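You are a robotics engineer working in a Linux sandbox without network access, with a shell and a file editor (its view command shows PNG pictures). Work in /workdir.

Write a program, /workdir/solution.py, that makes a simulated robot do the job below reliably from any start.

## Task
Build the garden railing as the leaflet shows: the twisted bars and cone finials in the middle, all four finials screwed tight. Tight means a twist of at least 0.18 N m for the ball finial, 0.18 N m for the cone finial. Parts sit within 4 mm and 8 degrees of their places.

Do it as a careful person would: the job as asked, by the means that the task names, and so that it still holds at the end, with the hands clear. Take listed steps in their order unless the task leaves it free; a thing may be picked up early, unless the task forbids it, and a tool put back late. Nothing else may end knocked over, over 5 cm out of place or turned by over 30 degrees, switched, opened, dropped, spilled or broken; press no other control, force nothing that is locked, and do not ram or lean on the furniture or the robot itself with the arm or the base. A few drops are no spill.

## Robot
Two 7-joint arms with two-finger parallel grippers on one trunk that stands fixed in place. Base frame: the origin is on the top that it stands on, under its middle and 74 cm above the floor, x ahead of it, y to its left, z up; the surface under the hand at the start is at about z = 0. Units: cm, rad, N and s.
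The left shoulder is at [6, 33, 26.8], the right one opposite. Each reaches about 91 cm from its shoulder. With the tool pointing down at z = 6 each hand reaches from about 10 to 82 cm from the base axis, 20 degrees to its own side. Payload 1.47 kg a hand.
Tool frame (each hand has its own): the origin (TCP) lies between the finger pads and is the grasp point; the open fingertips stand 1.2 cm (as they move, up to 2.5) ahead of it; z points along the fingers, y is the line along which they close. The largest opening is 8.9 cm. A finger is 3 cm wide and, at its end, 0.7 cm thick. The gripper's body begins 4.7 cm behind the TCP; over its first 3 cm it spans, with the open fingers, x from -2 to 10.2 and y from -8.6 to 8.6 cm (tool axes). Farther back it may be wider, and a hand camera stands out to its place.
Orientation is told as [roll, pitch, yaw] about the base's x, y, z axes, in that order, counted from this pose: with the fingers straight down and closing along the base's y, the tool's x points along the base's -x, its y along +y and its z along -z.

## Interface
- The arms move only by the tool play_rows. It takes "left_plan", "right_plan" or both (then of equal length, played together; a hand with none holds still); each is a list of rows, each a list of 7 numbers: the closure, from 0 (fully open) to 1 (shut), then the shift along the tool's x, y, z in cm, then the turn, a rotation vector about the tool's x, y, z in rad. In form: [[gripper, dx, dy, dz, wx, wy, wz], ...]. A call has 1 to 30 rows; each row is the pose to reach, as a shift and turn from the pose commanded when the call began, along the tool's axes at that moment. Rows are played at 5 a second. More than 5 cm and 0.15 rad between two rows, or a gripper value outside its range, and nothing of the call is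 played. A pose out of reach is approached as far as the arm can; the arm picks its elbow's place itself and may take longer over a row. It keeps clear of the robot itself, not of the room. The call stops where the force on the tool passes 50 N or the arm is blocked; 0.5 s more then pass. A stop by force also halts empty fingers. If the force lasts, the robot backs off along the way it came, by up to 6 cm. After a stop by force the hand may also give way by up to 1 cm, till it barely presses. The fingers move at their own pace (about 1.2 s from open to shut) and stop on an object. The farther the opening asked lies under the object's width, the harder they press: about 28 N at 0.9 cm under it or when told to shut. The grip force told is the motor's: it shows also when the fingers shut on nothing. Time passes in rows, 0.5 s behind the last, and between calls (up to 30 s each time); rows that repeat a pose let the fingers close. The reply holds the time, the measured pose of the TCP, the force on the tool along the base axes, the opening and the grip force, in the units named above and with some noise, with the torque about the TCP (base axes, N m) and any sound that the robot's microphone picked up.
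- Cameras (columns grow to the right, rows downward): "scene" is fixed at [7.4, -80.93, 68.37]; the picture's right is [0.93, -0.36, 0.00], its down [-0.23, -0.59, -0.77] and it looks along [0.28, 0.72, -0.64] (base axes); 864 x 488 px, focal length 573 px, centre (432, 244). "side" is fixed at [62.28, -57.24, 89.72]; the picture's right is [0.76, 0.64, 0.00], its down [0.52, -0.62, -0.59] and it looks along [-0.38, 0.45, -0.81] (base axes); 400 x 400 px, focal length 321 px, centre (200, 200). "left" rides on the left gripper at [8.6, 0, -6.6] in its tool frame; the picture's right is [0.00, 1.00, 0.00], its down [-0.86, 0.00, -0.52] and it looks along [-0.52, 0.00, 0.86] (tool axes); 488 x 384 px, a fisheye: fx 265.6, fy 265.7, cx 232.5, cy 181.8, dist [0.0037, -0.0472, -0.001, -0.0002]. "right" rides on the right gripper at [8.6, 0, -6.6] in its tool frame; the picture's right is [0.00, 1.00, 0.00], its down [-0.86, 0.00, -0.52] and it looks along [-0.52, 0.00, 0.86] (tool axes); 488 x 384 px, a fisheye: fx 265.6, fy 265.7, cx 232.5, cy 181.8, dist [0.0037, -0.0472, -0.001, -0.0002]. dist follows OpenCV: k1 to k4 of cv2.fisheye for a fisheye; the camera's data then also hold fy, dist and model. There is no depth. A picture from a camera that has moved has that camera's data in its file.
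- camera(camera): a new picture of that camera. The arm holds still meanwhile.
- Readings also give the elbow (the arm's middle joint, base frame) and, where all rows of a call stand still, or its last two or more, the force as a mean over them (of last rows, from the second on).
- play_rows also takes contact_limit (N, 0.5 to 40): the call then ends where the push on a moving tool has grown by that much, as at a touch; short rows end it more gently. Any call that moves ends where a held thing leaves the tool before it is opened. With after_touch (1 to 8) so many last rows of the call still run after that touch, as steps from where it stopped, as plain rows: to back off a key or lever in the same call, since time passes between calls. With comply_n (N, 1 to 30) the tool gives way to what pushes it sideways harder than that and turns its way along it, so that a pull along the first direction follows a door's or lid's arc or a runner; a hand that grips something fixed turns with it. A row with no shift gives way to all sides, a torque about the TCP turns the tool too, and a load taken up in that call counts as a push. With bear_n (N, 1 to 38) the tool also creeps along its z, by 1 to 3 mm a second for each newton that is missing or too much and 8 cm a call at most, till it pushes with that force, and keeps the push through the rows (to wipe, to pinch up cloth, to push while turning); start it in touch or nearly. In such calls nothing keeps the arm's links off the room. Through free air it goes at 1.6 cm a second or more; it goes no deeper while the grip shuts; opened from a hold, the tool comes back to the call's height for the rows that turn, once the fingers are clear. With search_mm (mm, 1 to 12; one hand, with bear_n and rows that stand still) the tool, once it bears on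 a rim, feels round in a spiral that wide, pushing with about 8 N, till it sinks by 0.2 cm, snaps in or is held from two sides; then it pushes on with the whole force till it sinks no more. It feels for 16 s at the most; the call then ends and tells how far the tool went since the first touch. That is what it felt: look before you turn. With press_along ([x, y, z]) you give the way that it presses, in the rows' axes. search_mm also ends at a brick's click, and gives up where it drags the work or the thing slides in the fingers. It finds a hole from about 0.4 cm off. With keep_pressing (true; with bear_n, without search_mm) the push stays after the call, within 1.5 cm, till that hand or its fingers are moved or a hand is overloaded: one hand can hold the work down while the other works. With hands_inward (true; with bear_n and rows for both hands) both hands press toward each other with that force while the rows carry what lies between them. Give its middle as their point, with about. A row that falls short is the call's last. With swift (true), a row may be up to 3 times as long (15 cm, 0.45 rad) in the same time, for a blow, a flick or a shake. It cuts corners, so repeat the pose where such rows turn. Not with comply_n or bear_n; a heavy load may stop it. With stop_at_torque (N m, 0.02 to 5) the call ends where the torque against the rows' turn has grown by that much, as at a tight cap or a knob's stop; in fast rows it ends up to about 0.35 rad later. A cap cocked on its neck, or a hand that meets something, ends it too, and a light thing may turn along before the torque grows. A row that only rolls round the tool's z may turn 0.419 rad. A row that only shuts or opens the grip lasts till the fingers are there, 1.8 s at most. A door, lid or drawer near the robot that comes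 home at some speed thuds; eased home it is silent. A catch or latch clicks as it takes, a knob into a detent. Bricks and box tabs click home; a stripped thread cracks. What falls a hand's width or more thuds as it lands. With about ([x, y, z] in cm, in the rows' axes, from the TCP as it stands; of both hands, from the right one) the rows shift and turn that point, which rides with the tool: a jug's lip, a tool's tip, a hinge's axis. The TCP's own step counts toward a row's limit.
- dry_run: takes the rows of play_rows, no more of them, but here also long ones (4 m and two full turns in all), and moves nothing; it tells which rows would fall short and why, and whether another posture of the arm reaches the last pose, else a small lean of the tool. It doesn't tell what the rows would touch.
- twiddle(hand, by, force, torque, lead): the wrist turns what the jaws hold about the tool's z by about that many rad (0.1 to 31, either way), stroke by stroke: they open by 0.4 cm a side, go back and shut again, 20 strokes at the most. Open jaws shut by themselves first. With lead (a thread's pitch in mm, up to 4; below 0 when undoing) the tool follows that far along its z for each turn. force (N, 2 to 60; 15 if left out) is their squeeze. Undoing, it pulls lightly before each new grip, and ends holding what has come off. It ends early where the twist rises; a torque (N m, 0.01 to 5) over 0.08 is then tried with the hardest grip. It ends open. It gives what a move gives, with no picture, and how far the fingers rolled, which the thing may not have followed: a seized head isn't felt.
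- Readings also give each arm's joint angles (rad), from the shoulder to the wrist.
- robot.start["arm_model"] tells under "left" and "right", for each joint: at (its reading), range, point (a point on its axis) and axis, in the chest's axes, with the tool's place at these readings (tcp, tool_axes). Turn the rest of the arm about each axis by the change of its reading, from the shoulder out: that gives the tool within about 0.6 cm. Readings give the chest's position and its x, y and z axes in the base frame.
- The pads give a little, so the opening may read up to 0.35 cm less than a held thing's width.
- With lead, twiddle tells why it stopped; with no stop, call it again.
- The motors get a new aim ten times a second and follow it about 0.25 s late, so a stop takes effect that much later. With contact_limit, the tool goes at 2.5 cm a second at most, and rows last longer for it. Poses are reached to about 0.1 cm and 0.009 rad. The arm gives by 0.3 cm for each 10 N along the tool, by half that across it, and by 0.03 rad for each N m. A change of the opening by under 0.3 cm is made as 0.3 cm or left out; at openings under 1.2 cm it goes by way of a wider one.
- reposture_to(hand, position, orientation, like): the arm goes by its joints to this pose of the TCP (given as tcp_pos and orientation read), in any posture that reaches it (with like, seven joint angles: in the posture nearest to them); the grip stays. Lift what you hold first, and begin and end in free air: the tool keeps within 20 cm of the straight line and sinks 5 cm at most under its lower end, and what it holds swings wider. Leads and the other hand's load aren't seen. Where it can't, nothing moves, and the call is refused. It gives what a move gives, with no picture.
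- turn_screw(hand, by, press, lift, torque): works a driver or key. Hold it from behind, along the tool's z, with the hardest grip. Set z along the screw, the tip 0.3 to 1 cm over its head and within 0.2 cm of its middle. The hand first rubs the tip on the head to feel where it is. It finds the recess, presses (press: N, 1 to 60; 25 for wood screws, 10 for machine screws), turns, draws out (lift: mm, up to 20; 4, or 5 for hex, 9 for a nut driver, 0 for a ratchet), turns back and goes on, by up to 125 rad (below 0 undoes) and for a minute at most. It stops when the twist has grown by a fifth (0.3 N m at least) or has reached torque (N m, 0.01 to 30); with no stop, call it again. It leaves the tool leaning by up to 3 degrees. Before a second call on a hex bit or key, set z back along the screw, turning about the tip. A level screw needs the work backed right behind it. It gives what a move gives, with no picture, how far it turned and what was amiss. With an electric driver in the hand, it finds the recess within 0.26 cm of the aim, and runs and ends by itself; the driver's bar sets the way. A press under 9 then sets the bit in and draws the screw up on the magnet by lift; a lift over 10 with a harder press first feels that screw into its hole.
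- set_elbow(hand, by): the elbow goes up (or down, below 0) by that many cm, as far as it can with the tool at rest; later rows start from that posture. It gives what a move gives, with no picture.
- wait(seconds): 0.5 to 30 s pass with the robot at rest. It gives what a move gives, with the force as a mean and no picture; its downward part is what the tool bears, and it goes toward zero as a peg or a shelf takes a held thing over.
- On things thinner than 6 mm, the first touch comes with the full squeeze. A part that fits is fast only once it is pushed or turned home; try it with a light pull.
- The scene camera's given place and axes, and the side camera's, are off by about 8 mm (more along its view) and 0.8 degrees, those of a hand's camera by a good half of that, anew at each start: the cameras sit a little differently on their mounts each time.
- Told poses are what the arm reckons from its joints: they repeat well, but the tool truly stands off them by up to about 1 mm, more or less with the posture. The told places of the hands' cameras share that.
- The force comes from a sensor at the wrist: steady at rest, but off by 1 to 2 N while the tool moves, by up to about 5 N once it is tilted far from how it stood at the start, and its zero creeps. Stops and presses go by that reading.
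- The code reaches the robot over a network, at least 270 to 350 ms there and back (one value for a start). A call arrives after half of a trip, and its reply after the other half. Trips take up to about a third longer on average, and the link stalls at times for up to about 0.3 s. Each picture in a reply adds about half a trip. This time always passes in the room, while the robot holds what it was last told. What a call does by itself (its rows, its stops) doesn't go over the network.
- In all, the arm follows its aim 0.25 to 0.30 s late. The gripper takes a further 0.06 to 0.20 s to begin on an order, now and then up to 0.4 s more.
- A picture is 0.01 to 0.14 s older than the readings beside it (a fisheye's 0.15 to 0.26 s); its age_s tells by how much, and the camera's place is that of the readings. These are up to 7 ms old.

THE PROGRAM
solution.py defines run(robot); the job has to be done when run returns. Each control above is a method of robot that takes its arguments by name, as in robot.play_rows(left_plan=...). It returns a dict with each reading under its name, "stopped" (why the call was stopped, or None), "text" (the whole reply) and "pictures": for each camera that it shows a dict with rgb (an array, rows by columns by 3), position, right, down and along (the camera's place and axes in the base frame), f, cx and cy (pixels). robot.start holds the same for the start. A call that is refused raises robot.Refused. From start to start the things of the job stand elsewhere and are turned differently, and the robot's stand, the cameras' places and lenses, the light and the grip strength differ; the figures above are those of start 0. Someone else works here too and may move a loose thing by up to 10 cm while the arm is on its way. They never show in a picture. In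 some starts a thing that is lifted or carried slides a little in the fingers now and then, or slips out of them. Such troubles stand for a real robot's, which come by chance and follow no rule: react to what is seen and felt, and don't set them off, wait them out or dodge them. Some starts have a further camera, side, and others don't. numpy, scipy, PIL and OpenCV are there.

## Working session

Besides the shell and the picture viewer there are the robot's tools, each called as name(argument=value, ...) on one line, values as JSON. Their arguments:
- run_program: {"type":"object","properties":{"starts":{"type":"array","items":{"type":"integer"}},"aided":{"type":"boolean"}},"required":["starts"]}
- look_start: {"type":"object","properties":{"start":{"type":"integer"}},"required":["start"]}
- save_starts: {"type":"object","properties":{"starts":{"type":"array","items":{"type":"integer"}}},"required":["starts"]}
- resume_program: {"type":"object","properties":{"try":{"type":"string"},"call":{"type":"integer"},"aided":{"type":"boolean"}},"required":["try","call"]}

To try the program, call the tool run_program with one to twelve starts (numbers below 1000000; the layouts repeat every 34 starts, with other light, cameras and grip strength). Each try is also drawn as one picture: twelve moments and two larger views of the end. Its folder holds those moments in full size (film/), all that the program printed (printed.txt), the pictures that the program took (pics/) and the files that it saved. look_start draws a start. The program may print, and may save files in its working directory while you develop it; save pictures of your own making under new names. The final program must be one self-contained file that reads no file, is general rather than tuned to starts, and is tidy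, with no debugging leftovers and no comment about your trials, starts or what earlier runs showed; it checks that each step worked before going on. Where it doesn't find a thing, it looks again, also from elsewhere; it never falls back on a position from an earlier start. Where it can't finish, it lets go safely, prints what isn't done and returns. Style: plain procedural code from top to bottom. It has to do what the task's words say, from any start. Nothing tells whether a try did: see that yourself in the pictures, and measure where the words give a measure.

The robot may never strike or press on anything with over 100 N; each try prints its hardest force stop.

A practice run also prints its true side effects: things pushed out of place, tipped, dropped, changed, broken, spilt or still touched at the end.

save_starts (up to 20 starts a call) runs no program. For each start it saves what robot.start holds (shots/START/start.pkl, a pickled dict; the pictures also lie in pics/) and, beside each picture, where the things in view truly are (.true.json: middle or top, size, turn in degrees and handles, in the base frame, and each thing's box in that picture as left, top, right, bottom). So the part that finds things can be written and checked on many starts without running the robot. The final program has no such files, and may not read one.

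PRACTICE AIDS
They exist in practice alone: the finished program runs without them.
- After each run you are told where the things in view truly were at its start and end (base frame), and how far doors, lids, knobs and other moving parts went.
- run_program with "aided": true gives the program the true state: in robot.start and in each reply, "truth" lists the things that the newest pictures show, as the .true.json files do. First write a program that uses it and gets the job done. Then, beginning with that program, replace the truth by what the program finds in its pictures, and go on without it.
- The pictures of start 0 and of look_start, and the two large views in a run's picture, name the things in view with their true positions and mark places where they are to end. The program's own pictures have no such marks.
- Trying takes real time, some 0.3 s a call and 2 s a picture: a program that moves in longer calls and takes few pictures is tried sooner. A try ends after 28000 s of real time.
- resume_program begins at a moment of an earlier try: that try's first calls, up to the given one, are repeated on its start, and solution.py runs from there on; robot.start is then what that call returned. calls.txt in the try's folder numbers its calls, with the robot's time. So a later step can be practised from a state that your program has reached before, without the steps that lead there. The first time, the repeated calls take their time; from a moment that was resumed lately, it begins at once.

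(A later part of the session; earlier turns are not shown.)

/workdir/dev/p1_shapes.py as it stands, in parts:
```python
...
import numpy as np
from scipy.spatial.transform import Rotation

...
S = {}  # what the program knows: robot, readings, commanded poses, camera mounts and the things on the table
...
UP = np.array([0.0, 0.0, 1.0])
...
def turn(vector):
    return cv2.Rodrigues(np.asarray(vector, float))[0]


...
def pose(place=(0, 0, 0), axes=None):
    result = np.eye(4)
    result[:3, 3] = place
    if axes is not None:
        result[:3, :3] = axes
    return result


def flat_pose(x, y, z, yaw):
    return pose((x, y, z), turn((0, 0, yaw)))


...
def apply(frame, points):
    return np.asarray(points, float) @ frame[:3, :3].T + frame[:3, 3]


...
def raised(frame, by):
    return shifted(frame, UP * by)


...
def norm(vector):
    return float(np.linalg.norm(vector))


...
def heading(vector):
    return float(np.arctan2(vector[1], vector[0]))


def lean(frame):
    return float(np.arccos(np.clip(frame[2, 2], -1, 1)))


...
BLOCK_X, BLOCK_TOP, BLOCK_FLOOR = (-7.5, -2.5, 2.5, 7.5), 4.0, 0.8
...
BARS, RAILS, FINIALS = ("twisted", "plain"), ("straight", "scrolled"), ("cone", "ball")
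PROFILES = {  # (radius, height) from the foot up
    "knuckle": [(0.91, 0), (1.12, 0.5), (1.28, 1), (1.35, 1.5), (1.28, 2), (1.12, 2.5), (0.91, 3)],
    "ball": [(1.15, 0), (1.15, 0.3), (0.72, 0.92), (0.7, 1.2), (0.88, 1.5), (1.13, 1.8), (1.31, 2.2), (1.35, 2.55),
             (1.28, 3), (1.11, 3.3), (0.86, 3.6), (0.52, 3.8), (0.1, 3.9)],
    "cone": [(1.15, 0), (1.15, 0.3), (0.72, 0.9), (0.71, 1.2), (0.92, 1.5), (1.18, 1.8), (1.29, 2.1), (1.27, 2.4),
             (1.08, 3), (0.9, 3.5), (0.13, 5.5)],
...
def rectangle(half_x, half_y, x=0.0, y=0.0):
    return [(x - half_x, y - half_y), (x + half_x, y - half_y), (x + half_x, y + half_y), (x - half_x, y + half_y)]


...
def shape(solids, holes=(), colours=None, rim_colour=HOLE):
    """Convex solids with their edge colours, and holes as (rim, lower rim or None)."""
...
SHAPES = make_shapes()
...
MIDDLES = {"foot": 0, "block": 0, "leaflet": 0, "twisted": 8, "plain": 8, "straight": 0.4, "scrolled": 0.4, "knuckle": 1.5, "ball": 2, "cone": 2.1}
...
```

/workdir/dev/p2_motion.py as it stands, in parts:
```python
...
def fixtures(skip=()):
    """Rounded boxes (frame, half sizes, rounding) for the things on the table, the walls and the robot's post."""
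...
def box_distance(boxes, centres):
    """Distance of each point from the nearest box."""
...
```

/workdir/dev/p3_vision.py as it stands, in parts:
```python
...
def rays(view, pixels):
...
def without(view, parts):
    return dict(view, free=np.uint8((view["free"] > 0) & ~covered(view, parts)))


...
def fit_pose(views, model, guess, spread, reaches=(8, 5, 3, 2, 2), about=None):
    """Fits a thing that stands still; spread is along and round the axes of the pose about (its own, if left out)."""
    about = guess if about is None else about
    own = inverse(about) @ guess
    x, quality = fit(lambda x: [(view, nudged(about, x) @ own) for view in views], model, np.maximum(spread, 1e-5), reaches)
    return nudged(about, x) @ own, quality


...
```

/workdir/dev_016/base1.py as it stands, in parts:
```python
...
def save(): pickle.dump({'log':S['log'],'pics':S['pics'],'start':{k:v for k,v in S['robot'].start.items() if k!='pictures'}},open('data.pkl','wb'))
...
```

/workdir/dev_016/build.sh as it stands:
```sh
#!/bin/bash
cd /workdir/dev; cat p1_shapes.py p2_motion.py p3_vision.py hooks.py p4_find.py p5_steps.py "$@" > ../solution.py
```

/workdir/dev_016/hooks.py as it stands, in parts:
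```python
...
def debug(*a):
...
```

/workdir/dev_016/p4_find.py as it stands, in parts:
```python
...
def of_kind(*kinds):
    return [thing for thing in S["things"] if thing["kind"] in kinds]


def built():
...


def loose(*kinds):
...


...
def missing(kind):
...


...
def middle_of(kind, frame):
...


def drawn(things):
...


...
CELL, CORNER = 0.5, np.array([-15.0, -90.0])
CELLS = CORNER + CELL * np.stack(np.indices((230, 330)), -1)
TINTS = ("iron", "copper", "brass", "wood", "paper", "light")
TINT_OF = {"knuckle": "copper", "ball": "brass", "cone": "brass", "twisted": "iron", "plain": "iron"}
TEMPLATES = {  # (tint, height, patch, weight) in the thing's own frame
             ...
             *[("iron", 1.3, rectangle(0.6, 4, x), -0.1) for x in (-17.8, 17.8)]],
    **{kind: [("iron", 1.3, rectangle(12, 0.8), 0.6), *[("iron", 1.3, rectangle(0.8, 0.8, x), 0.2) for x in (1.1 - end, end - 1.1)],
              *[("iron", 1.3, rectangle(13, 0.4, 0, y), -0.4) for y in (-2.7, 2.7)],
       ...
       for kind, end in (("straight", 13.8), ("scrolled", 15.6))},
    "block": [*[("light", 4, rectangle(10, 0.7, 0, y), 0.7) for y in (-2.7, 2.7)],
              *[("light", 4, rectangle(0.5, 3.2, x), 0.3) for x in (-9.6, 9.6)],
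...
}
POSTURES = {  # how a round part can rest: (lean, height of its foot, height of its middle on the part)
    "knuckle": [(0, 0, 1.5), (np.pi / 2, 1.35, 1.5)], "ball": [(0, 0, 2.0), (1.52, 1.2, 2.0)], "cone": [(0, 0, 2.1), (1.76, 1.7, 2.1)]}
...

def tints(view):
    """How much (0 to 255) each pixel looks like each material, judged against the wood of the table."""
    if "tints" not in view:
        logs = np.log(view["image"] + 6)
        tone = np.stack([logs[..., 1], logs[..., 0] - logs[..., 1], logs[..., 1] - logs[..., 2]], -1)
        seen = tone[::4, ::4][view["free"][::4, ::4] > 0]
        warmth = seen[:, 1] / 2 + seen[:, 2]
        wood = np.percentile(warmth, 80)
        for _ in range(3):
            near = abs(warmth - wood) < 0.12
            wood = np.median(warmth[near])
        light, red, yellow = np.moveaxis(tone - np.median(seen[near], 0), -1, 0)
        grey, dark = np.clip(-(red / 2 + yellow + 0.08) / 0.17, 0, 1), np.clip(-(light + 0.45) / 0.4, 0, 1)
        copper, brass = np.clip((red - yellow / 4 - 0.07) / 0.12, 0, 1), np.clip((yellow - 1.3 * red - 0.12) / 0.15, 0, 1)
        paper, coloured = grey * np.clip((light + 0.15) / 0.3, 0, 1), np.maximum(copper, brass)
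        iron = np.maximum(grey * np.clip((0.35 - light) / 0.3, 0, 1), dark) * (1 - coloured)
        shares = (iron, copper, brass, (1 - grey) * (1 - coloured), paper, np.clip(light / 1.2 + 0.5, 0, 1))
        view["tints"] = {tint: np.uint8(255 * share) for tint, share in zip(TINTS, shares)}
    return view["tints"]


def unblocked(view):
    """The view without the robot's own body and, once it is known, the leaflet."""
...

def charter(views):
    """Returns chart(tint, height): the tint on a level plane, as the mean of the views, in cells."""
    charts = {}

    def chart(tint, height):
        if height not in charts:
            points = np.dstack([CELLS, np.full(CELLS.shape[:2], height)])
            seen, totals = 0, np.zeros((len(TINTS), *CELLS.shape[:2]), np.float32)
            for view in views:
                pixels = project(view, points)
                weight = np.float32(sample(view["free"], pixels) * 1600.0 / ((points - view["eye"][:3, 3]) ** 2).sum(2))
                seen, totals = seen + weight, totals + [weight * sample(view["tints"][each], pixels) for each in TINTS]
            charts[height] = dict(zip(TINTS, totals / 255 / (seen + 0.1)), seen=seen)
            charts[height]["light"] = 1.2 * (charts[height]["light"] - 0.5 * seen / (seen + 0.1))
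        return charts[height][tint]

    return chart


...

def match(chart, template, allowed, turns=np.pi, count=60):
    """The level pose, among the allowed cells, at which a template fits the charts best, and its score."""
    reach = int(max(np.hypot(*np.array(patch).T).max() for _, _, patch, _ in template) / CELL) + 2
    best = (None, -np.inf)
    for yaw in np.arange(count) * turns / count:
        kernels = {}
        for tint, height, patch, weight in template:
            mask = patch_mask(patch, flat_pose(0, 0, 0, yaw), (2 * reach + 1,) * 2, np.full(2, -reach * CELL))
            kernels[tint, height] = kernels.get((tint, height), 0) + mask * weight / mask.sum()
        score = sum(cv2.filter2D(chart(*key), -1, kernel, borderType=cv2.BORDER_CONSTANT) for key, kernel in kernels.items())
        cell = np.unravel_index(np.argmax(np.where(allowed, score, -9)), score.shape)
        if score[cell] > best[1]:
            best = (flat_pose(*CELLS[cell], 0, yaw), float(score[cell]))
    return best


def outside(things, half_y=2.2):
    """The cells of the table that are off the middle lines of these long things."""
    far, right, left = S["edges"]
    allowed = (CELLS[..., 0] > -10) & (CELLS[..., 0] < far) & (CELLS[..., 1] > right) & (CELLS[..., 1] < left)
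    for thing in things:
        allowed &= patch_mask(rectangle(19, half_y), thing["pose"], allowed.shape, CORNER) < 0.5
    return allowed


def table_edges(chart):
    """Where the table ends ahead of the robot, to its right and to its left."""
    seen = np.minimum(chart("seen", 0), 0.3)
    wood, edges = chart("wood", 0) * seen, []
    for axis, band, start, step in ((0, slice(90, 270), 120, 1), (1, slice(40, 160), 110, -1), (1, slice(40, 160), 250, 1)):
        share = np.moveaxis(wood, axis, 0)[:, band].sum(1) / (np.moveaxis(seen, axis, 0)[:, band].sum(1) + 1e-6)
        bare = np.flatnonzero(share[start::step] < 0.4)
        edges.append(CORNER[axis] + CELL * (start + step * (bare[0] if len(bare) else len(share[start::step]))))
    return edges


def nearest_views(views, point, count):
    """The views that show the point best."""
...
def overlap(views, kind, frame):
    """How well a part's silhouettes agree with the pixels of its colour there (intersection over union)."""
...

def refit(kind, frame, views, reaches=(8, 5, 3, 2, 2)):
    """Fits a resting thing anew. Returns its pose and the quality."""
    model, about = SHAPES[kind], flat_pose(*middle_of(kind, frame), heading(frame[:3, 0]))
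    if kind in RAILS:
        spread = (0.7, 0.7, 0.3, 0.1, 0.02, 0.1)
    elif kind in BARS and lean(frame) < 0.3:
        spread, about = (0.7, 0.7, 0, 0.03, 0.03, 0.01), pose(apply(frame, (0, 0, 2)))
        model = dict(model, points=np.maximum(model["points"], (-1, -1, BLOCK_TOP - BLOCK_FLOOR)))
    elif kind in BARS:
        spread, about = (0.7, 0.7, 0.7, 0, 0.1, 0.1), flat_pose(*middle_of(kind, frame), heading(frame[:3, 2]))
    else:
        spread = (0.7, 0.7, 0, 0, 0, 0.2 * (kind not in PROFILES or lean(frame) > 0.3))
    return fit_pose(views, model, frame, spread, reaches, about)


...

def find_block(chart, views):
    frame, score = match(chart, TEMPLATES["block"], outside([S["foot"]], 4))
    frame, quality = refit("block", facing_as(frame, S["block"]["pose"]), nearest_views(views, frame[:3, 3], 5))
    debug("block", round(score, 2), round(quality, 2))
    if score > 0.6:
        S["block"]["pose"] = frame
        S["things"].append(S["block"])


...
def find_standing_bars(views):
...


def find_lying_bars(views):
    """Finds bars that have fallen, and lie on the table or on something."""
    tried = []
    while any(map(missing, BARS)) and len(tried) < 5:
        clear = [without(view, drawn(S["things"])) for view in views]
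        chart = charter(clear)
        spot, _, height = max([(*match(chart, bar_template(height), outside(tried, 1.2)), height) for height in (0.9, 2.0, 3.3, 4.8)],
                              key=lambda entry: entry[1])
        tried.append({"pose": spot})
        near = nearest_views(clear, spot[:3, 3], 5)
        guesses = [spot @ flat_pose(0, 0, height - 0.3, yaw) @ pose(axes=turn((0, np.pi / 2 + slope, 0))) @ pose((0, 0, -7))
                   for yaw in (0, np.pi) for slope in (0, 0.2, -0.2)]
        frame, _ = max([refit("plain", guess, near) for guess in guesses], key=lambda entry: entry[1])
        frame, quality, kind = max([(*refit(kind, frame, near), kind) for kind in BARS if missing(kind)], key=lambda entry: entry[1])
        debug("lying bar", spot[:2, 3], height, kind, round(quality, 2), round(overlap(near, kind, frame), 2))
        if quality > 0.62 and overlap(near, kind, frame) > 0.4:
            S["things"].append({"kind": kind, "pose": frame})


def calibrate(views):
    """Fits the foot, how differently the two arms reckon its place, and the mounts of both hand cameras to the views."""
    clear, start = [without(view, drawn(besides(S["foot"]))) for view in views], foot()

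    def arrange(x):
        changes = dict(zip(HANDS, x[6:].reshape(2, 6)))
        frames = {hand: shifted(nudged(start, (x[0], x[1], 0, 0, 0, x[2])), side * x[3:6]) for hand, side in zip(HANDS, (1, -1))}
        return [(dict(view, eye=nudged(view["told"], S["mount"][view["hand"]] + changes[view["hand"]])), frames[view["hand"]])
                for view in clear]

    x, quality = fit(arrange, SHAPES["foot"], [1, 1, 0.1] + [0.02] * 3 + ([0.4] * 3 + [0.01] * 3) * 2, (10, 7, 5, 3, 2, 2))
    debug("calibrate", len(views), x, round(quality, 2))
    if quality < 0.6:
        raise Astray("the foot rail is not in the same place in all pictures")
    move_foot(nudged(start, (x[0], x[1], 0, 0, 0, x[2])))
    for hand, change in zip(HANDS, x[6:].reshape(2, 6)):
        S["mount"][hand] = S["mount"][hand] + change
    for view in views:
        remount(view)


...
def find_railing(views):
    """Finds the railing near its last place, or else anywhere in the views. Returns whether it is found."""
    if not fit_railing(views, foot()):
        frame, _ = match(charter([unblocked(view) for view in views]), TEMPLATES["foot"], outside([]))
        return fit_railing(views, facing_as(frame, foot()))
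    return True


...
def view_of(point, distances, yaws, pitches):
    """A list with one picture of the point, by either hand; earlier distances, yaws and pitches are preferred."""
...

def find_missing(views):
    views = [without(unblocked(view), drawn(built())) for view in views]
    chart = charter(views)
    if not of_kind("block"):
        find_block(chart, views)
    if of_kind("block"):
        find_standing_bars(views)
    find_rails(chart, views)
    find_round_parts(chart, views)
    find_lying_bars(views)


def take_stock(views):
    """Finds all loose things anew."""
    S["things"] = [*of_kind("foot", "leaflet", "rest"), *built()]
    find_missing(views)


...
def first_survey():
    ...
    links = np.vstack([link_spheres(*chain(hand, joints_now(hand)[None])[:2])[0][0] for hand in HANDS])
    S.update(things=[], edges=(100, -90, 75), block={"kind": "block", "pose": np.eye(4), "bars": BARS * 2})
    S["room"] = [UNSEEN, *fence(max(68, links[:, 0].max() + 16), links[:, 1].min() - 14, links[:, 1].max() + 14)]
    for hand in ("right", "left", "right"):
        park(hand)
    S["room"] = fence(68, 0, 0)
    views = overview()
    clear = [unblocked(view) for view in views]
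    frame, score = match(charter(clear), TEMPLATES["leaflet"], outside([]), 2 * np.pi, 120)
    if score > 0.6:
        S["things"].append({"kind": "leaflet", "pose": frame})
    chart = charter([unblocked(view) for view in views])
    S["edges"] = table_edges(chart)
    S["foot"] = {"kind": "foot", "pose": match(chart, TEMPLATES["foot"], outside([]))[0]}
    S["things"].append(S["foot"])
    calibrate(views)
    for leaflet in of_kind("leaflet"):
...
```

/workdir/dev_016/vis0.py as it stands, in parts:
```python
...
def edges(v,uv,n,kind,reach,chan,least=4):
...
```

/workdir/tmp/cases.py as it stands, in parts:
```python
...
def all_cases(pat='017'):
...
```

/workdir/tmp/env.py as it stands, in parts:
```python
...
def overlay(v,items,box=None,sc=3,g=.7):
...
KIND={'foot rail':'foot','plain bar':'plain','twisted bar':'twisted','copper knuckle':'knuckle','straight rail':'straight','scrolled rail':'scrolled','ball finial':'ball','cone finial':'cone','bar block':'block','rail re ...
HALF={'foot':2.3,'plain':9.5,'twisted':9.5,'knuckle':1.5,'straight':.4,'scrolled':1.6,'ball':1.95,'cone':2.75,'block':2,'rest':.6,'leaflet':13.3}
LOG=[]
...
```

```bash
cd /workdir; python3 - <<'E'
def sub(f,a,b,n=1):
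    s=open(f).read(); assert s.count(a)>=1,(f,a); s=s.replace(a,b) if n==0 else s.replace(a,b,n); open(f,'w').write(s)
def between(f,a,b,new):
    s=open(f).read(); i=s.index(a); j=s.index(b,i) if b else len(s); open(f,'w').write(s[:i]+new+s[j:])
p1,p2,p3,p4,p5=['dev/'+n for n in ('p1_shapes.py','p2_motion.py','p3_vision.py','p4_find.py','p5_steps.py')]
sub(p1,'from scipy.spatial','from scipy.ndimage import map_coordinates\nfrom scipy.spatial')
sub(p4,'''TINT_OF = {"knuckle": "copper", "ball": "brass", "cone": "brass", "twisted": "iron", "plain": "iron"}''',
'''TINT_OF = {"knuckle": "copper", **dict.fromkeys(FINIALS, "brass"), **dict.fromkeys(BARS + RAILS, "iron")}
LEVELS = np.arange(0.6, 16)  # heights at which long parts are looked for
PERCHES = (2.3, 3.9, 5.5, 17.0, 20.8)  # heights of a round part that rests on another thing''')
between(p4,'''    **{kind: [("iron", 1.3, rectangle(12, 0.8), 0.6)''','''    "block": [*[("light"''','')
between(p4,'POSTURES = {','def tints(','''POSTURES = {"knuckle": (0, 1.22, 1.57), "ball": (0, 1.52), "cone": (0, 1.5, 1.76)}  # how far a round part leans at rest


''')
between(p4,'def outside(','def table_edges(','''def on_table(points, margin=0):
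    far, right, left = S["edges"]
    return (points[..., 0] > -10) & (points[..., 0] < far - margin) & (points[..., 1] > right + margin) & (points[..., 1] < left - margin)


''')
sub(p4,'''def charter(views):''','''def over_table(view):
    """The view without what lies beyond the table's edges."""
    sight = rays(view, np.stack(np.indices(view["free"].shape)[::-1], -1)[2::4, 2::4])
    spots = view["eye"][:3, 3] + sight * view["eye"][2, 3] / np.maximum(-sight[..., 2:], 0.01)
    inside = cv2.resize(np.uint8(on_table(spots, 1)), view["free"].shape[::-1], interpolation=cv2.INTER_NEAREST)
    return dict(view, free=view["free"] & inside)


def charter(views):''')
sub(p4,'def match(chart, template, allowed, turns=np.pi, count=60):\n    """The level pose, among the allowed cells, at which','def match(chart, template, turns=np.pi, count=60):\n    """The level pose on the table at which')
sub(p4,'np.where(allowed, score, -9)','np.where(on_table(CELLS), score, -9)')
sub(p4,'], outside([]), 2 * np.pi','], 2 * np.pi')
sub(p4,'"], outside([]))','"])',0)
sub(p4,'"], outside([S["foot"]], 4))','"])')
between(p4,'def refit(','def find_block(','''def lowest(kind, frame):
    return apply(frame, SHAPES[kind]["points"])[:, 2].min()


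def grounded(kind, frame):
    return raised(frame, -lowest(kind, frame))


def refit(kind, frame, views, reaches=(8, 5, 3, 2, 2), anyhow=False):
    """Fits a resting thing anew, as it rests or else anyhow. Returns its pose and the quality."""
    model, about = SHAPES[kind], flat_pose(*middle_of(kind, frame), heading(frame[:3, 0]))
    if kind in RAILS:
        spread = (0.7, 0.7, 0.7, 0.3, 0.05, 0.1) if anyhow else (0.7, 0.7, 0.2, 0.1, 0.02, 0.1)
    elif kind in BARS and lean(frame) < 0.3:
        spread = (0.7, 0.7, 0.7 * anyhow, 0.03, 0.03, 0.3 if anyhow else 0.01)
        about = pose(apply(frame, (0, 0, 2)))
        model = dict(model, points=np.maximum(model["points"], (-1, -1, BLOCK_TOP - BLOCK_FLOOR)))
    else:
        about = flat_pose(*middle_of(kind, frame), heading(frame[:3, 2]))
        spread = (0.7, 0.7, 0.5 * anyhow, 0, 0.15 * anyhow, 0.2 * (kind not in PROFILES or lean(frame) > 0.1))
    return fit_pose(views, model, frame, spread, reaches, about)


def judged(kind, frame, views, reaches=(5, 3, 2, 2), anyhow=False):
    """Fits a part anew. Returns (score, kind, pose)."""
    frame, quality = refit(kind, frame, views, reaches, anyhow)
    share = 0.7 if kind in PROFILES else 0.4
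    return share * overlap(views, kind, frame) + (1 - share) * quality, kind, raised(frame, max(-lowest(kind, frame), 0))


def best_of(entries):
    return max(entries, key=lambda entry: entry[0])


def perched(points):
    """Whether a round part with its middle at these points could rest on or against another thing."""
    return box_distance(fixtures(loose(*PROFILES)), points) < 1.9


def identify_round(kinds, spot, views):
    """Which of the round parts lies or stands at the spot, and how. Returns (score, kind, pose)."""
    found, anyhow = [], bool(perched(spot[None])[0])
    for kind in kinds:
        for tilt in POSTURES[kind] + (0.6, 2.3)[:anyhow * (1 + (kind in FINIALS))]:
            frames = [flat_pose(*spot, yaw) @ pose(axes=turn((0, tilt, 0))) @ pose((0, 0, -MIDDLES[kind]))
                      for yaw in np.arange(12 if tilt else 1) * np.pi / 6]
            frames = [raised(grounded(kind, frame), max(spot[2] - 1.45, 0)) for frame in frames]
            frames.sort(key=lambda frame: -overlap(views, kind, frame))
            for frame in frames[:1] + [frame for frame in frames if frame[:2, 2] @ frames[0][:2, 2] < -0.15][:1]:
                if spot[2] < 2 and tilt in POSTURES[kind]:
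                    found.append(judged(kind, frame, views))
                if anyhow:
                    score, _, frame = judged(kind, frame, views, anyhow=True)
                    found.append((score - 0.03, kind, frame))
    debug("identify", spot, [(kind[0] + str(round(lean(frame), 1)), round(float(score), 2)) for score, kind, frame in sorted(found, key=lambda e: -e[0])[:4]])
    return best_of(found)


def identify_long(kinds, line, views):
    """Which of the bars or rails lies or stands along the line (middle, direction), and how. Returns (score, kind, pose)."""
    middle, along = line[0], line[1] * np.copysign(1, line[1][2])
    axes = pose(middle, turn(UP * heading(along)) @ turn((0, -np.arcsin(along[2]), 0)))
    if kinds[0] in RAILS:
        guesses = [(kind, axes @ pose((0, 0, 0), turn((roll, 0, 0))) @ pose((0, 0, -0.4)))
                   for kind in kinds for roll in (0, 0.7, -0.7, 1.57, -1.57, 3.14)[:4 if kind == "straight" else 6]]
    else:
        guesses = [(kinds[-1], axes @ pose(axes=turn((0, end * np.pi / 2, 0))) @ flat_pose(0, 0, -reach, spin))
                   for end in (1, -1)[:1 + (along[2] < 0.8)] for reach in (5, 7, 9) for spin in (0, 0.8)[:1 + (along[2] > 0.8)]]
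    found = [judged(kind, frame, views, (6, 4, 3, 2), True) for kind, frame in guesses]
    frame = best_of(found)[2]
    found += [judged(kind, frame @ pose(np.array([1, 0, 0] if kind in RAILS else [0, 0, 0.5]) * shift), views, anyhow=True)
              for kind in kinds for shift in (-2.5, 0, 2.5)]
    debug("identify", middle, along, [(kind[:2] + str(round(lean(frame), 1)), round(float(score), 2)) for score, kind, frame in sorted(found, key=lambda e: -e[0])[:6]])
    return best_of(found)


def identify(kinds, frame, views):
    """Which of these parts is near the pose of the first, and how it rests. Returns (score, kind, pose)."""
    middle = middle_of(kinds[0], frame)
    if kinds[0] in PROFILES:
        return identify_round(kinds, np.r_[middle[:2], 1.3 + lowest(kinds[0], frame)], views)
    return identify_long(kinds, (middle, frame[:3, 0 if kinds[0] in RAILS else 2]), views)


def blobs(chart, tint):
    """Places in space where the charts show a round part of this tint, the clearest first."""
    found = []
    for height in (1.3, *PERCHES):
        allowed = on_table(CELLS, 1) & (height < 2 or perched(np.dstack([CELLS, np.full(CELLS.shape[:2], height)])))
        values = cv2.GaussianBlur(chart(tint, height) * np.minimum(chart("seen", height) + 0.3, 1), (0, 0), 1.2) * allowed
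        while values.max() > 0.2 and len(found) < 60:
            spot, strength = CELLS[np.unravel_index(values.argmax(), values.shape)], values.max()
            for _ in range(3):
                weight = np.maximum(values - 0.4 * strength, 0) * (np.linalg.norm(CELLS - spot, axis=2) < 2.6)
                spot = (CELLS * weight[..., None]).sum((0, 1)) / weight.sum()
            found.append((strength - 0.04 * (height > 2), np.r_[spot, height]))
            values[np.linalg.norm(CELLS - spot, axis=2) < 3.0] = 0
    return [spot for _, spot in sorted(found, key=lambda entry: -entry[0])]


def clearest_line(chart, length, flank):
    """The (middle, direction) of the line in space that shows iron best, with none beside it; None if there is none."""
    seen = np.stack([chart("seen", height) for height in LEVELS], -1)
    volume = (np.stack([chart("iron", height) for height in LEVELS], -1) * seen + 0.2) / (seen + 0.7)
    corner, cell = np.r_[CORNER, LEVELS[0]], np.array([CELL, CELL, 1])
    seeds = corner + cell * np.argwhere((volume > 0.5) & (volume - cv2.blur(volume, (11, 11)) > 0.2))
    if len(seeds) < 5:
        return None
    ends = seeds[S["dice"].integers(len(seeds), size=(200000, 2))]
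    ends = ends[abs(np.linalg.norm(ends[:, 0] - ends[:, 1], axis=1) - 0.6 * length) < 0.4 * length][:4000]
    best = None
    for blur in (2, 2, 1, 1, 0.5, 0.5, 0.3, 0.2) if len(ends) else ():
        middles, ways = ends.mean(1), ends[:, 1] - ends[:, 0]
        ways /= np.linalg.norm(ways, axis=1)[:, None]
        points = middles[:, None] + ways[:, None] * np.linspace(-length / 2, length / 2, 16)[:, None]
        across = np.cross(ways, (0.01, 0, 1))
        across *= flank / np.linalg.norm(across, axis=1)[:, None]
        on, *beside = [map_coordinates(volume, ((points + side * across[:, None] - corner) / cell).T, order=1, mode="nearest").mean(0)
                       for side in (0, 1, -1)]
        scores = on - np.maximum(*beside) - np.maximum(0.4 - points[..., 2].min(1), 0)
        order = np.argsort(-scores)[:40]
        best = (middles[order[0]], ways[order[0]]) if scores[order[0]] > 0.25 else None
        ends = np.repeat(points[order][:, [0, -1]], 50, 0)
        ends[1:] += S["dice"].normal(size=ends[1:].shape) * blur * S["dice"].random((len(ends) - 1, 1, 1))
    return best


def find_parts(kinds, views, mistakes):
    """Adds what the views show of the missing parts of these kinds, leaving out the mistaken finds."""
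    mistakes = list(mistakes)
    for _ in range(sum(map(missing, kinds)) + 3):
        short = [kind for kind in kinds if missing(kind)]
        if not short:
            break
        alike = [thing for thing in S["things"] + mistakes if TINT_OF.get(thing["kind"], "iron") == TINT_OF[short[0]]]
        clear = [without(view, drawn(alike)) for view in views]
        if short[0] in PROFILES:
            clue = next(iter(blobs(charter(clear), TINT_OF[short[0]])), None)
        else:
            clue = clearest_line(charter(clear), *((26, 2.8) if short[0] in RAILS else (13, 2)))
        if clue is None:
            break
        near = nearest_views([without(view, drawn(S["things"])) for view in views], clue if short[0] in PROFILES else clue[0], 5)
        score, kind, frame = (identify_round if short[0] in PROFILES else identify_long)(short, clue, near)
        debug("found", kind, round(score, 2), middle_of(kind, frame), round(lean(frame), 2))
        (S["things"] if score > 0.5 else mistakes).append({"kind": kind, "pose": frame})


''')
between(p4,'def find_lying_bars(','def calibrate(','')
between(p4,'def find_missing(','def take_stock(','''def find_missing(views, mistakes=()):
    views = [unblocked(view) for view in views]
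    if not of_kind("block"):
        find_block(charter([without(view, drawn([S["foot"], *built()])) for view in views]), views)
    if of_kind("block"):
        find_standing_bars([without(view, drawn(built())) for view in views])
    views = [over_table(view) for view in views]
    for kinds in (RAILS, BARS, ("knuckle",), FINIALS):
        find_parts(kinds, views, mistakes)


''')
E
cat > tmp/f3.py <<'E'
exec(open('/workdir/tmp/cases.py').read().split("if __name__")[0])
import copy
sel=sys.argv[1].split(',')
for run,n,d,c,T,new,prev in all_cases():
    if not any(run.endswith(s.split(':')[0]) and (':' not in s or int(s.split(':')[1])==n) for s in sel): continue
    S['dice']=np.random.default_rng(0); S['things']=[t for t in copy.deepcopy(c['things']) if t['pose'] is not None]; S['foot']=of_kind('foot')[0]
    S['block']=(of_kind('block') or [S['block']])[0]
    for t in prev:   # earlier drops: known from truth only roughly -> let the finder find them too
        pass
    views=[view_of(p) for p in d['pics'][c['first']:c['last']]]
    before=len(S['things']); LOG.clear(); t0=time.time()
    kinds=[k for k in (RAILS,BARS,('knuckle',),FINIALS) if c['kind'] in k][0]
    vs=[unblocked(v) for v in views]
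    if kinds==BARS: find_standing_bars(vs)
    vs=[over_table(v) for v in vs]
    if kinds==BARS or kinds==RAILS:
        for k in (RAILS,BARS): find_parts(k,vs,())
    else: find_parts(kinds,vs,())
    out=[]
    for t in S['things'][before:]:
        if t['kind'] not in kinds: continue
        mid=apply(t['pose'],(0,0,HALF[t['kind']])); u=min([u for u in T if KIND[u['name']] in kinds],key=lambda u:norm(mid-u['centre']))
        e=mid-u['centre']; tl=np.degrees(lean(t['pose'])); dt=abs(tl-u['tilt'])
        if t['kind'] in('knuckle','straight'): dt=min(dt,abs(180-tl-u['tilt']))
        bad=norm(e)>.7 or dt>15 or KIND[u['name']]!=t['kind']
        out.append(f"{'BAD ' if bad else ''}{t['kind'][:3]}{'/'+u['name'][:3] if KIND[u['name']]!=t['kind'] else ''} e{norm(e[:2]):.1f},{e[2]:.1f} t{tl:.0f}/{u['tilt']}")
    print(run[-3:],n,c['kind'][:3],'|',' ; '.join(out),'| miss',sum(map(missing,kinds)),[round(float(l[2]),2) for l in LOG if l[0]=='found'],round(time.time()-t0),flush=True)
    if len(sys.argv)>2:
        for l in LOG: print('   ',*l)
        ims=[overlay(v,drawn(S['things'][before:]),None,1.2,.7) for v in views]; save(ims,4)
E
(python3 tmp/f3.py 206,209,205,207 > tmp/o1.txt 2>&1 &  python3 tmp/f3.py 212,215,208,210,211 > tmp/o2.txt 2>&1; wait); cat tmp/o1.txt tmp/o2.txt | cut -c1-200
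```

```text
205 0 knu | knu e0.0,0.0 t0/0 | miss 0 [0.71] 1
205 1 knu | knu e0.1,0.1 t34/34 ; knu e0.0,0.0 t0/0 | miss 0 [0.8, 0.7] 2
205 2 knu | knu e0.0,0.1 t2/0 ; knu e0.1,0.1 t32/34 ; knu e0.0,0.0 t0/0 | miss 0 [0.66, 0.86, 0.69] 3
205 3 knu | BAD knu e0.0,0.3 t36/0 ; knu e0.0,0.0 t0/0 ; knu e0.1,0.1 t34/34 ; knu e0.0,0.0 t0/0 | miss 0 [0.75, 0.7, 0.82, 0.69] 4
205 4 scr | scr e0.1,0.1 t4/4 | miss 0 [0.83] 1
205 5 con | con e0.1,-0.0 t101/101 | miss 0 [0.77] 1
205 6 con | con e0.1,-0.0 t101/101 ; con e0.2,-0.0 t101/101 | miss 0 [0.77, 0.78] 2
205 7 bal | BAD bal/con e0.5,0.1 t87/101 ; con e0.1,-0.0 t101/101 ; BAD con/bal e0.4,1.0 t0/140 | miss 0 [0.56, 0.77, 0.47, 0.58] 4
205 8 bal | BAD bal/con e0.4,0.1 t87/101 ; con e0.1,-0.0 t101/101 ; bal e0.0,0.1 t87/87 ; BAD con/bal e0.4,1.0 t0/140 | miss 0 [0.57, 0.76, 0.7, 0.51] 5
206 0 twi | twi e0.1,0.0 t0/0 | miss 0 [0.71] 2
206 1 twi | twi e0.1,0.1 t82/83 ; twi e0.0,0.1 t90/90 | miss 0 [0.85, 0.8] 4
206 2 pla | BAD twi/pla e5.1,-0.0 t2/0 ; BAD pla/twi e0.1,0.1 t82/83 ; twi e0.1,0.1 t90/90 | miss 0 [0.86, 0.81] 4
206 3 pla | BAD twi/pla e13.3,0.8 t2/0 ; BAD pla/twi e0.1,0.1 t82/83 ; BAD pla/twi e0.1,0.1 t89/90 ; BAD twi/pla e0.1,0.0 t1/0 | miss 0 [0.86, 0.81, 0.65] 5
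206 4 str | BAD str e0.1,0.3 t18/178 | miss 0 [0.78, 0.85, 0.76, 0.73, 0.77] 8
206 5 scr | scr e0.1,0.2 t94/90 ; BAD str e1.3,0.4 t20/178 | miss 0 [0.77, 0.74, 0.86, 0.7, 0.66, 0.78] 10
207 0 str | BAD str e0.1,0.7 t135/172 | miss 0 [0.81] 1
207 1 knu | knu e0.0,0.0 t0/180 | miss 0 [0.59] 1
207 2 knu | knu e0.1,-0.0 t70/110 ; knu e0.0,0.0 t0/180 | miss 0 [0.8, 0.59] 2
207 3 knu | BAD knu e0.2,-0.1 t90/110 ; BAD knu e0.3,-0.5 t34/109 ; knu e0.0,0.0 t0/180 | miss 0 [0.82, 0.64, 0.61] 4
207 4 knu | knu e0.1,-0.0 t70/110 ; knu e0.1,0.0 t0/180 ; BAD knu e0.4,-0.8 t1/109 ; knu e0.1,0.0 t0/180 | miss 0 [0.83, 0.75, 0.67, 0.59] 4
207 5 scr | str e0.1,-0.0 t9/177 ; scr e0.1,0.1 t60/56 | miss 0 [0.79, 0.85] 3
207 6 con | con e0.0,0.0 t86/86 | miss 0 [0.76] 2
207 7 con | con e0.0,-0.0 t101/101 ; con e0.0,0.0 t86/86 | miss 0 [0.75, 0.76] 3
207 8 bal | con e0.0,-0.0 t101/101 ; con e0.0,0.0 t86/86 ; bal e0.0,0.1 t87/87 | miss 0 [0.75, 0.77, 0.73] 5
207 9 bal | con e0.0,-0.0 t101/101 ; con e0.0,0.0 t86/86 ; bal e0.1,-0.0 t0/0 ; bal e0.0,0.1 t87/87 | miss 0 [0.74, 0.76, 0.74, 0.73] 6
209 0 twi | twi e0.0,0.1 t91/90 | miss 0 [0.8] 2
209 1 twi | twi e0.1,0.1 t90/90 ; BAD twi/pla e26.7,-2.1 t35/0 | miss 0 [0.79, 0.5, 0.25, 0.52] 8
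209 2 pla | BAD pla/twi e0.1,-0.1 t90/90 ; BAD twi/pla e0.0,0.1 t99/98 ; BAD twi e5.7,5.1 t125/90 | miss 0 [0.82, 0.76, 0.46, 0.4, 0.53] 9
209 3 pla | pla e0.2,-0.0 t0/0 ; BAD pla/twi e0.1,0.0 t90/90 ; BAD twi/pla e0.1,0.2 t98/98 ; BAD twi/pla e26.5,-0.9 t39/0 | miss 0 [0.81, 0.73, 0.45, 0.11, 0.41, 0.61] 10
209 4 str | str e0.0,-0.1 t6/0 | miss 0 [0.79, 0.82, 0.81, 0.45, 0.46, 0.57, 0.58] 12
209 5 scr | BAD str e0.1,-0.0 t149/0 ; BAD scr e2.0,0.7 t171/90 | miss 0 [0.84, 0.38, 0.4, 0.64, 0.81, 0.48, 0.5, 0.12, 0.36, 0.47, 0.54] 16
208 0 knu |  | miss 1 [0.45] 2
208 1 knu | knu e0.0,0.0 t0/0 | miss 1 [0.83, 0.5] 2
208 2 knu | knu e0.1,0.0 t0/0 ; knu e0.0,0.0 t0/0 | miss 1 [0.82, 0.81, 0.45] 4
208 3 knu | knu e0.1,0.0 t0/0 ; knu e0.1,0.0 t0/0 ; knu e0.1,0.0 t0/180 | miss 1 [0.84, 0.83, 0.48, 0.68] 5
208 4 scr | BAD scr e1.1,1.1 t169/2 | miss 0 [0.77] 1
208 5 con | con e0.0,-0.0 t101/101 | miss 0 [0.78] 1
208 6 con | con e0.0,-0.0 t101/101 ; con e0.0,-0.0 t101/101 | miss 0 [0.78, 0.76] 2
208 7 bal | con e0.1,-0.0 t101/101 ; con e0.0,-0.0 t101/101 ; bal e0.1,0.1 t87/87 | miss 0 [0.77, 0.75, 0.74] 3
208 8 bal | con e0.1,-0.0 t101/101 ; con e0.0,-0.0 t101/101 ; bal e0.1,0.1 t87/87 ; bal e0.0,0.1 t87/87 | miss 0 [0.77, 0.76, 0.73, 0.72] 4
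210 0 str | str e0.1,0.5 t9/180 | miss 0 [0.87] 1
210 1 knu | knu e0.1,-0.0 t70/70 | miss 0 [0.65] 1
210 2 knu | BAD knu e0.3,-0.1 t90/70 | miss 1 [0.46, 0.64] 2
210 3 knu | knu e0.1,0.1 t70/71 ; BAD knu e0.2,-0.5 t33/0 ; knu e0.1,-0.0 t70/70 | miss 0 [0.83, 0.6, 0.65] 3
210 4 knu | knu e0.0,0.1 t70/71 ; knu e0.1,-0.0 t70/70 ; BAD knu e0.2,-0.6 t33/0 ; knu e0.1,-0.0 t70/70 | miss 0 [0.83, 0.7, 0.55, 0.66] 4
210 5 scr | scr e0.2,0.0 t5/2 ; str e0.1,0.4 t9/180 | miss 0 [0.77, 0.87] 3
210 6 con | con e0.1,0.0 t86/86 | miss 0 [0.61] 1
210 7 con | con e0.0,-0.0 t101/101 ; BAD con/bal e1.2,0.1 t86/87 | miss 0 [0.7, 0.56] 2
210 8 bal | bal e0.1,0.1 t87/87 ; con e0.1,-0.0 t101/101 ; BAD con/bal e1.2,-0.0 t101/87 | miss 0 [0.72, 0.73, 0.56] 4
210 9 bal | bal e0.1,0.1 t87/87 ; con e0.0,-0.0 t101/101 ; BAD con/bal e0.7,1.6 t0/87 | miss 0 [0.73, 0.7, 0.55] 4
211 0 knu | knu e0.1,0.0 t0/0 | miss 0 [0.81] 1
211 1 knu | knu e0.1,0.0 t0/0 ; knu e0.2,0.1 t70/109 | miss 0 [0.8, 0.85] 2
211 2 knu | knu e0.1,0.0 t0/0 ; knu e0.0,0.0 t0/0 ; BAD knu e0.2,0.0 t90/109 | miss 0 [0.81, 0.84, 0.81] 3
211 3 knu | knu e0.0,0.0 t0/0 ; knu e0.0,0.0 t0/0 ; knu e0.2,0.1 t70/109 ; BAD knu e0.0,0.0 t90/71 | miss 0 [0.83, 0.79, 0.81, 0.9] 5
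211 4 scr | BAD scr e1.7,0.2 t173/3 | miss 0 [0.8] 1
211 5 con | con e0.1,-0.0 t101/101 | miss 0 [0.78] 1
211 6 con | con e0.1,-0.0 t101/101 ; con e0.2,-0.1 t101/86 | miss 0 [0.76, 0.75] 2
211 7 bal | con e0.1,0.0 t86/86 ; con e0.1,-0.0 t101/101 ; bal e0.0,0.1 t87/87 | miss 0 [0.75, 0.78, 0.73] 4
211 8 bal | con e0.1,0.0 t86/86 ; bal e0.1,0.1 t87/87 ; con e0.1,-0.0 t101/101 ; bal e0.1,0.1 t87/87 | miss 0 [0.77, 0.78, 0.8, 0.72] 5
212 0 twi | twi e0.0,0.2 t104/104 | miss 0 [0.78] 2
212 1 twi | twi e0.1,0.2 t90/90 | miss 1 [0.79, 0.44, 0.49, 0.43, 0.42] 10
212 2 pla | twi e0.1,0.1 t91/90 | miss 2 [0.78, 0.46, 0.44, 0.35, 0.36, 0.27] 9
212 3 pla | BAD pla e5.6,0.0 t90/90 ; twi e0.1,0.1 t90/90 ; BAD pla/twi e0.1,0.8 t73/104 | miss 1 [0.81, 0.79, 0.46, 0.35, 0.67, 0.35, 0.37] 12
212 4 str | BAD str e0.0,0.5 t150/5 | miss 0 [0.88, 0.8, 0.8, 0.49, 0.66, 0.34, 0.31, 0.46] 14
212 5 scr | str e0.0,0.1 t7/2 ; scr e0.1,0.1 t7/3 | miss 0 [0.72, 0.78, 0.78, 0.79, 0.44, 0.46, 0.32, 0.65, 0.46] 16
215 0 twi | twi e0.1,0.0 t79/79 | miss 0 [0.81] 2
215 1 twi | twi e0.1,-0.0 t0/0 ; twi e0.1,0.0 t79/79 | miss 0 [0.79] 2
215 2 pla | twi e0.1,-0.0 t0/0 ; BAD pla/twi e0.0,0.0 t79/79 ; BAD twi e4.6,-7.8 t103/0 | miss 0 [0.77, 0.52] 4
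215 3 pla | twi e0.1,-0.0 t0/0 ; BAD pla/twi e0.1,0.1 t79/79 ; BAD pla e5.3,-0.3 t100/79 ; BAD twi e4.8,-9.2 t88/0 | miss 0 [0.82, 0.87, 0.54] 5
215 4 str | BAD str e0.3,0.6 t142/4 | miss 0 [0.92, 0.79, 0.89, 0.54, 0.5] 7
215 5 scr | BAD str e0.2,0.6 t150/4 ; scr e0.5,0.0 t2/0 | miss 0 [0.92, 0.82, 0.81, 0.9, 0.48, 0.56, 0.58] 10
```

```bash
cd /workdir; ls; ls dev tmp runs | head -200; wc -l dev/*.py; cat dev/build.sh
```

```text
data
dev
dev_016
pics
runs
shots
solution.py
start0
tmp
dev:
base0.py
base1.py
build.sh
e1.py
e2.py
e3.py
e4.py
e5.py
e6.py
e7.py
e8.py
exp_common.py
hooks.py
p1_shapes.py
p2_motion.py
p3_vision.py
p4_find.py
p5_steps.py
parts.txt
vis0.py

runs:
003_start0
004_start0
004_start17
004_start2
004_start6
005_start0
006_start0
007_start0
008_start0
009_start0
010_start0
010_start31
010_start32
011_start102
011_start119
011_start123
012_start136
012_start137
012_start138
012_start139
012_start140
012_start141
012_start142
012_start144
012_start145
012_start153
012_start157
012_start158
013_start136
013_start137
013_start138
013_start139
013_start140
013_start141
013_start142
013_start144
013_start145
013_start153
013_start157
013_start158
014_start136
014_start137
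014_start139
014_start140
014_start141
014_start144
014_start153
014_start158
015_start0
016_start170
016_start175
016_start176
016_start180
016_start187
016_start192
016_start195
016_start201
017_start204
017_start205
017_start206
017_start207
017_start208
017_start209
017_start210
017_start211
017_start212
017_start215

tmp:
a.png
b.png
b1.py
b2.py
b3.py
b4.py
b5.py
c1.py
calls.py
cases.py
crop.py
diag.py
env.py
f1.py
f2.py
f3.py
ikemu.py
kin.py
lg.sh
lint.py
log.sh
m_foot.py
m_parts.py
mk_truth.py
mont.py
o1.txt
o2.txt
p1.txt
p2.txt
pics.py
plan_all.py
plan_test.py
reach.py
rep.py
show.py
t1.py
t10.py
t11.py
t12.py
t13.py
t14.py
t15.py
t16.py
t17.py
t2.py
t3.py
t4.py
t5.py
t6.py
t7.py
t8.py
t9.py
    26 dev/base0.py
    45 dev/base1.py
    43 dev/e1.py
    49 dev/e2.py
    41 dev/e3.py
    19 dev/e4.py
    49 dev/e5.py
    40 dev/e6.py
    40 dev/e7.py
    50 dev/e8.py
    36 dev/exp_common.py
    40 dev/hooks.py
   222 dev/p1_shapes.py
   399 dev/p2_motion.py
   204 dev/p3_vision.py
   561 dev/p4_find.py
   665 dev/p5_steps.py
   106 dev/vis0.py
  2635 total
#!/bin/bash
cd /workdir/dev; cat p1_shapes.py p2_motion.py p3_vision.py hooks.py p4_find.py p5_steps.py "$@" > ../solution.py
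```

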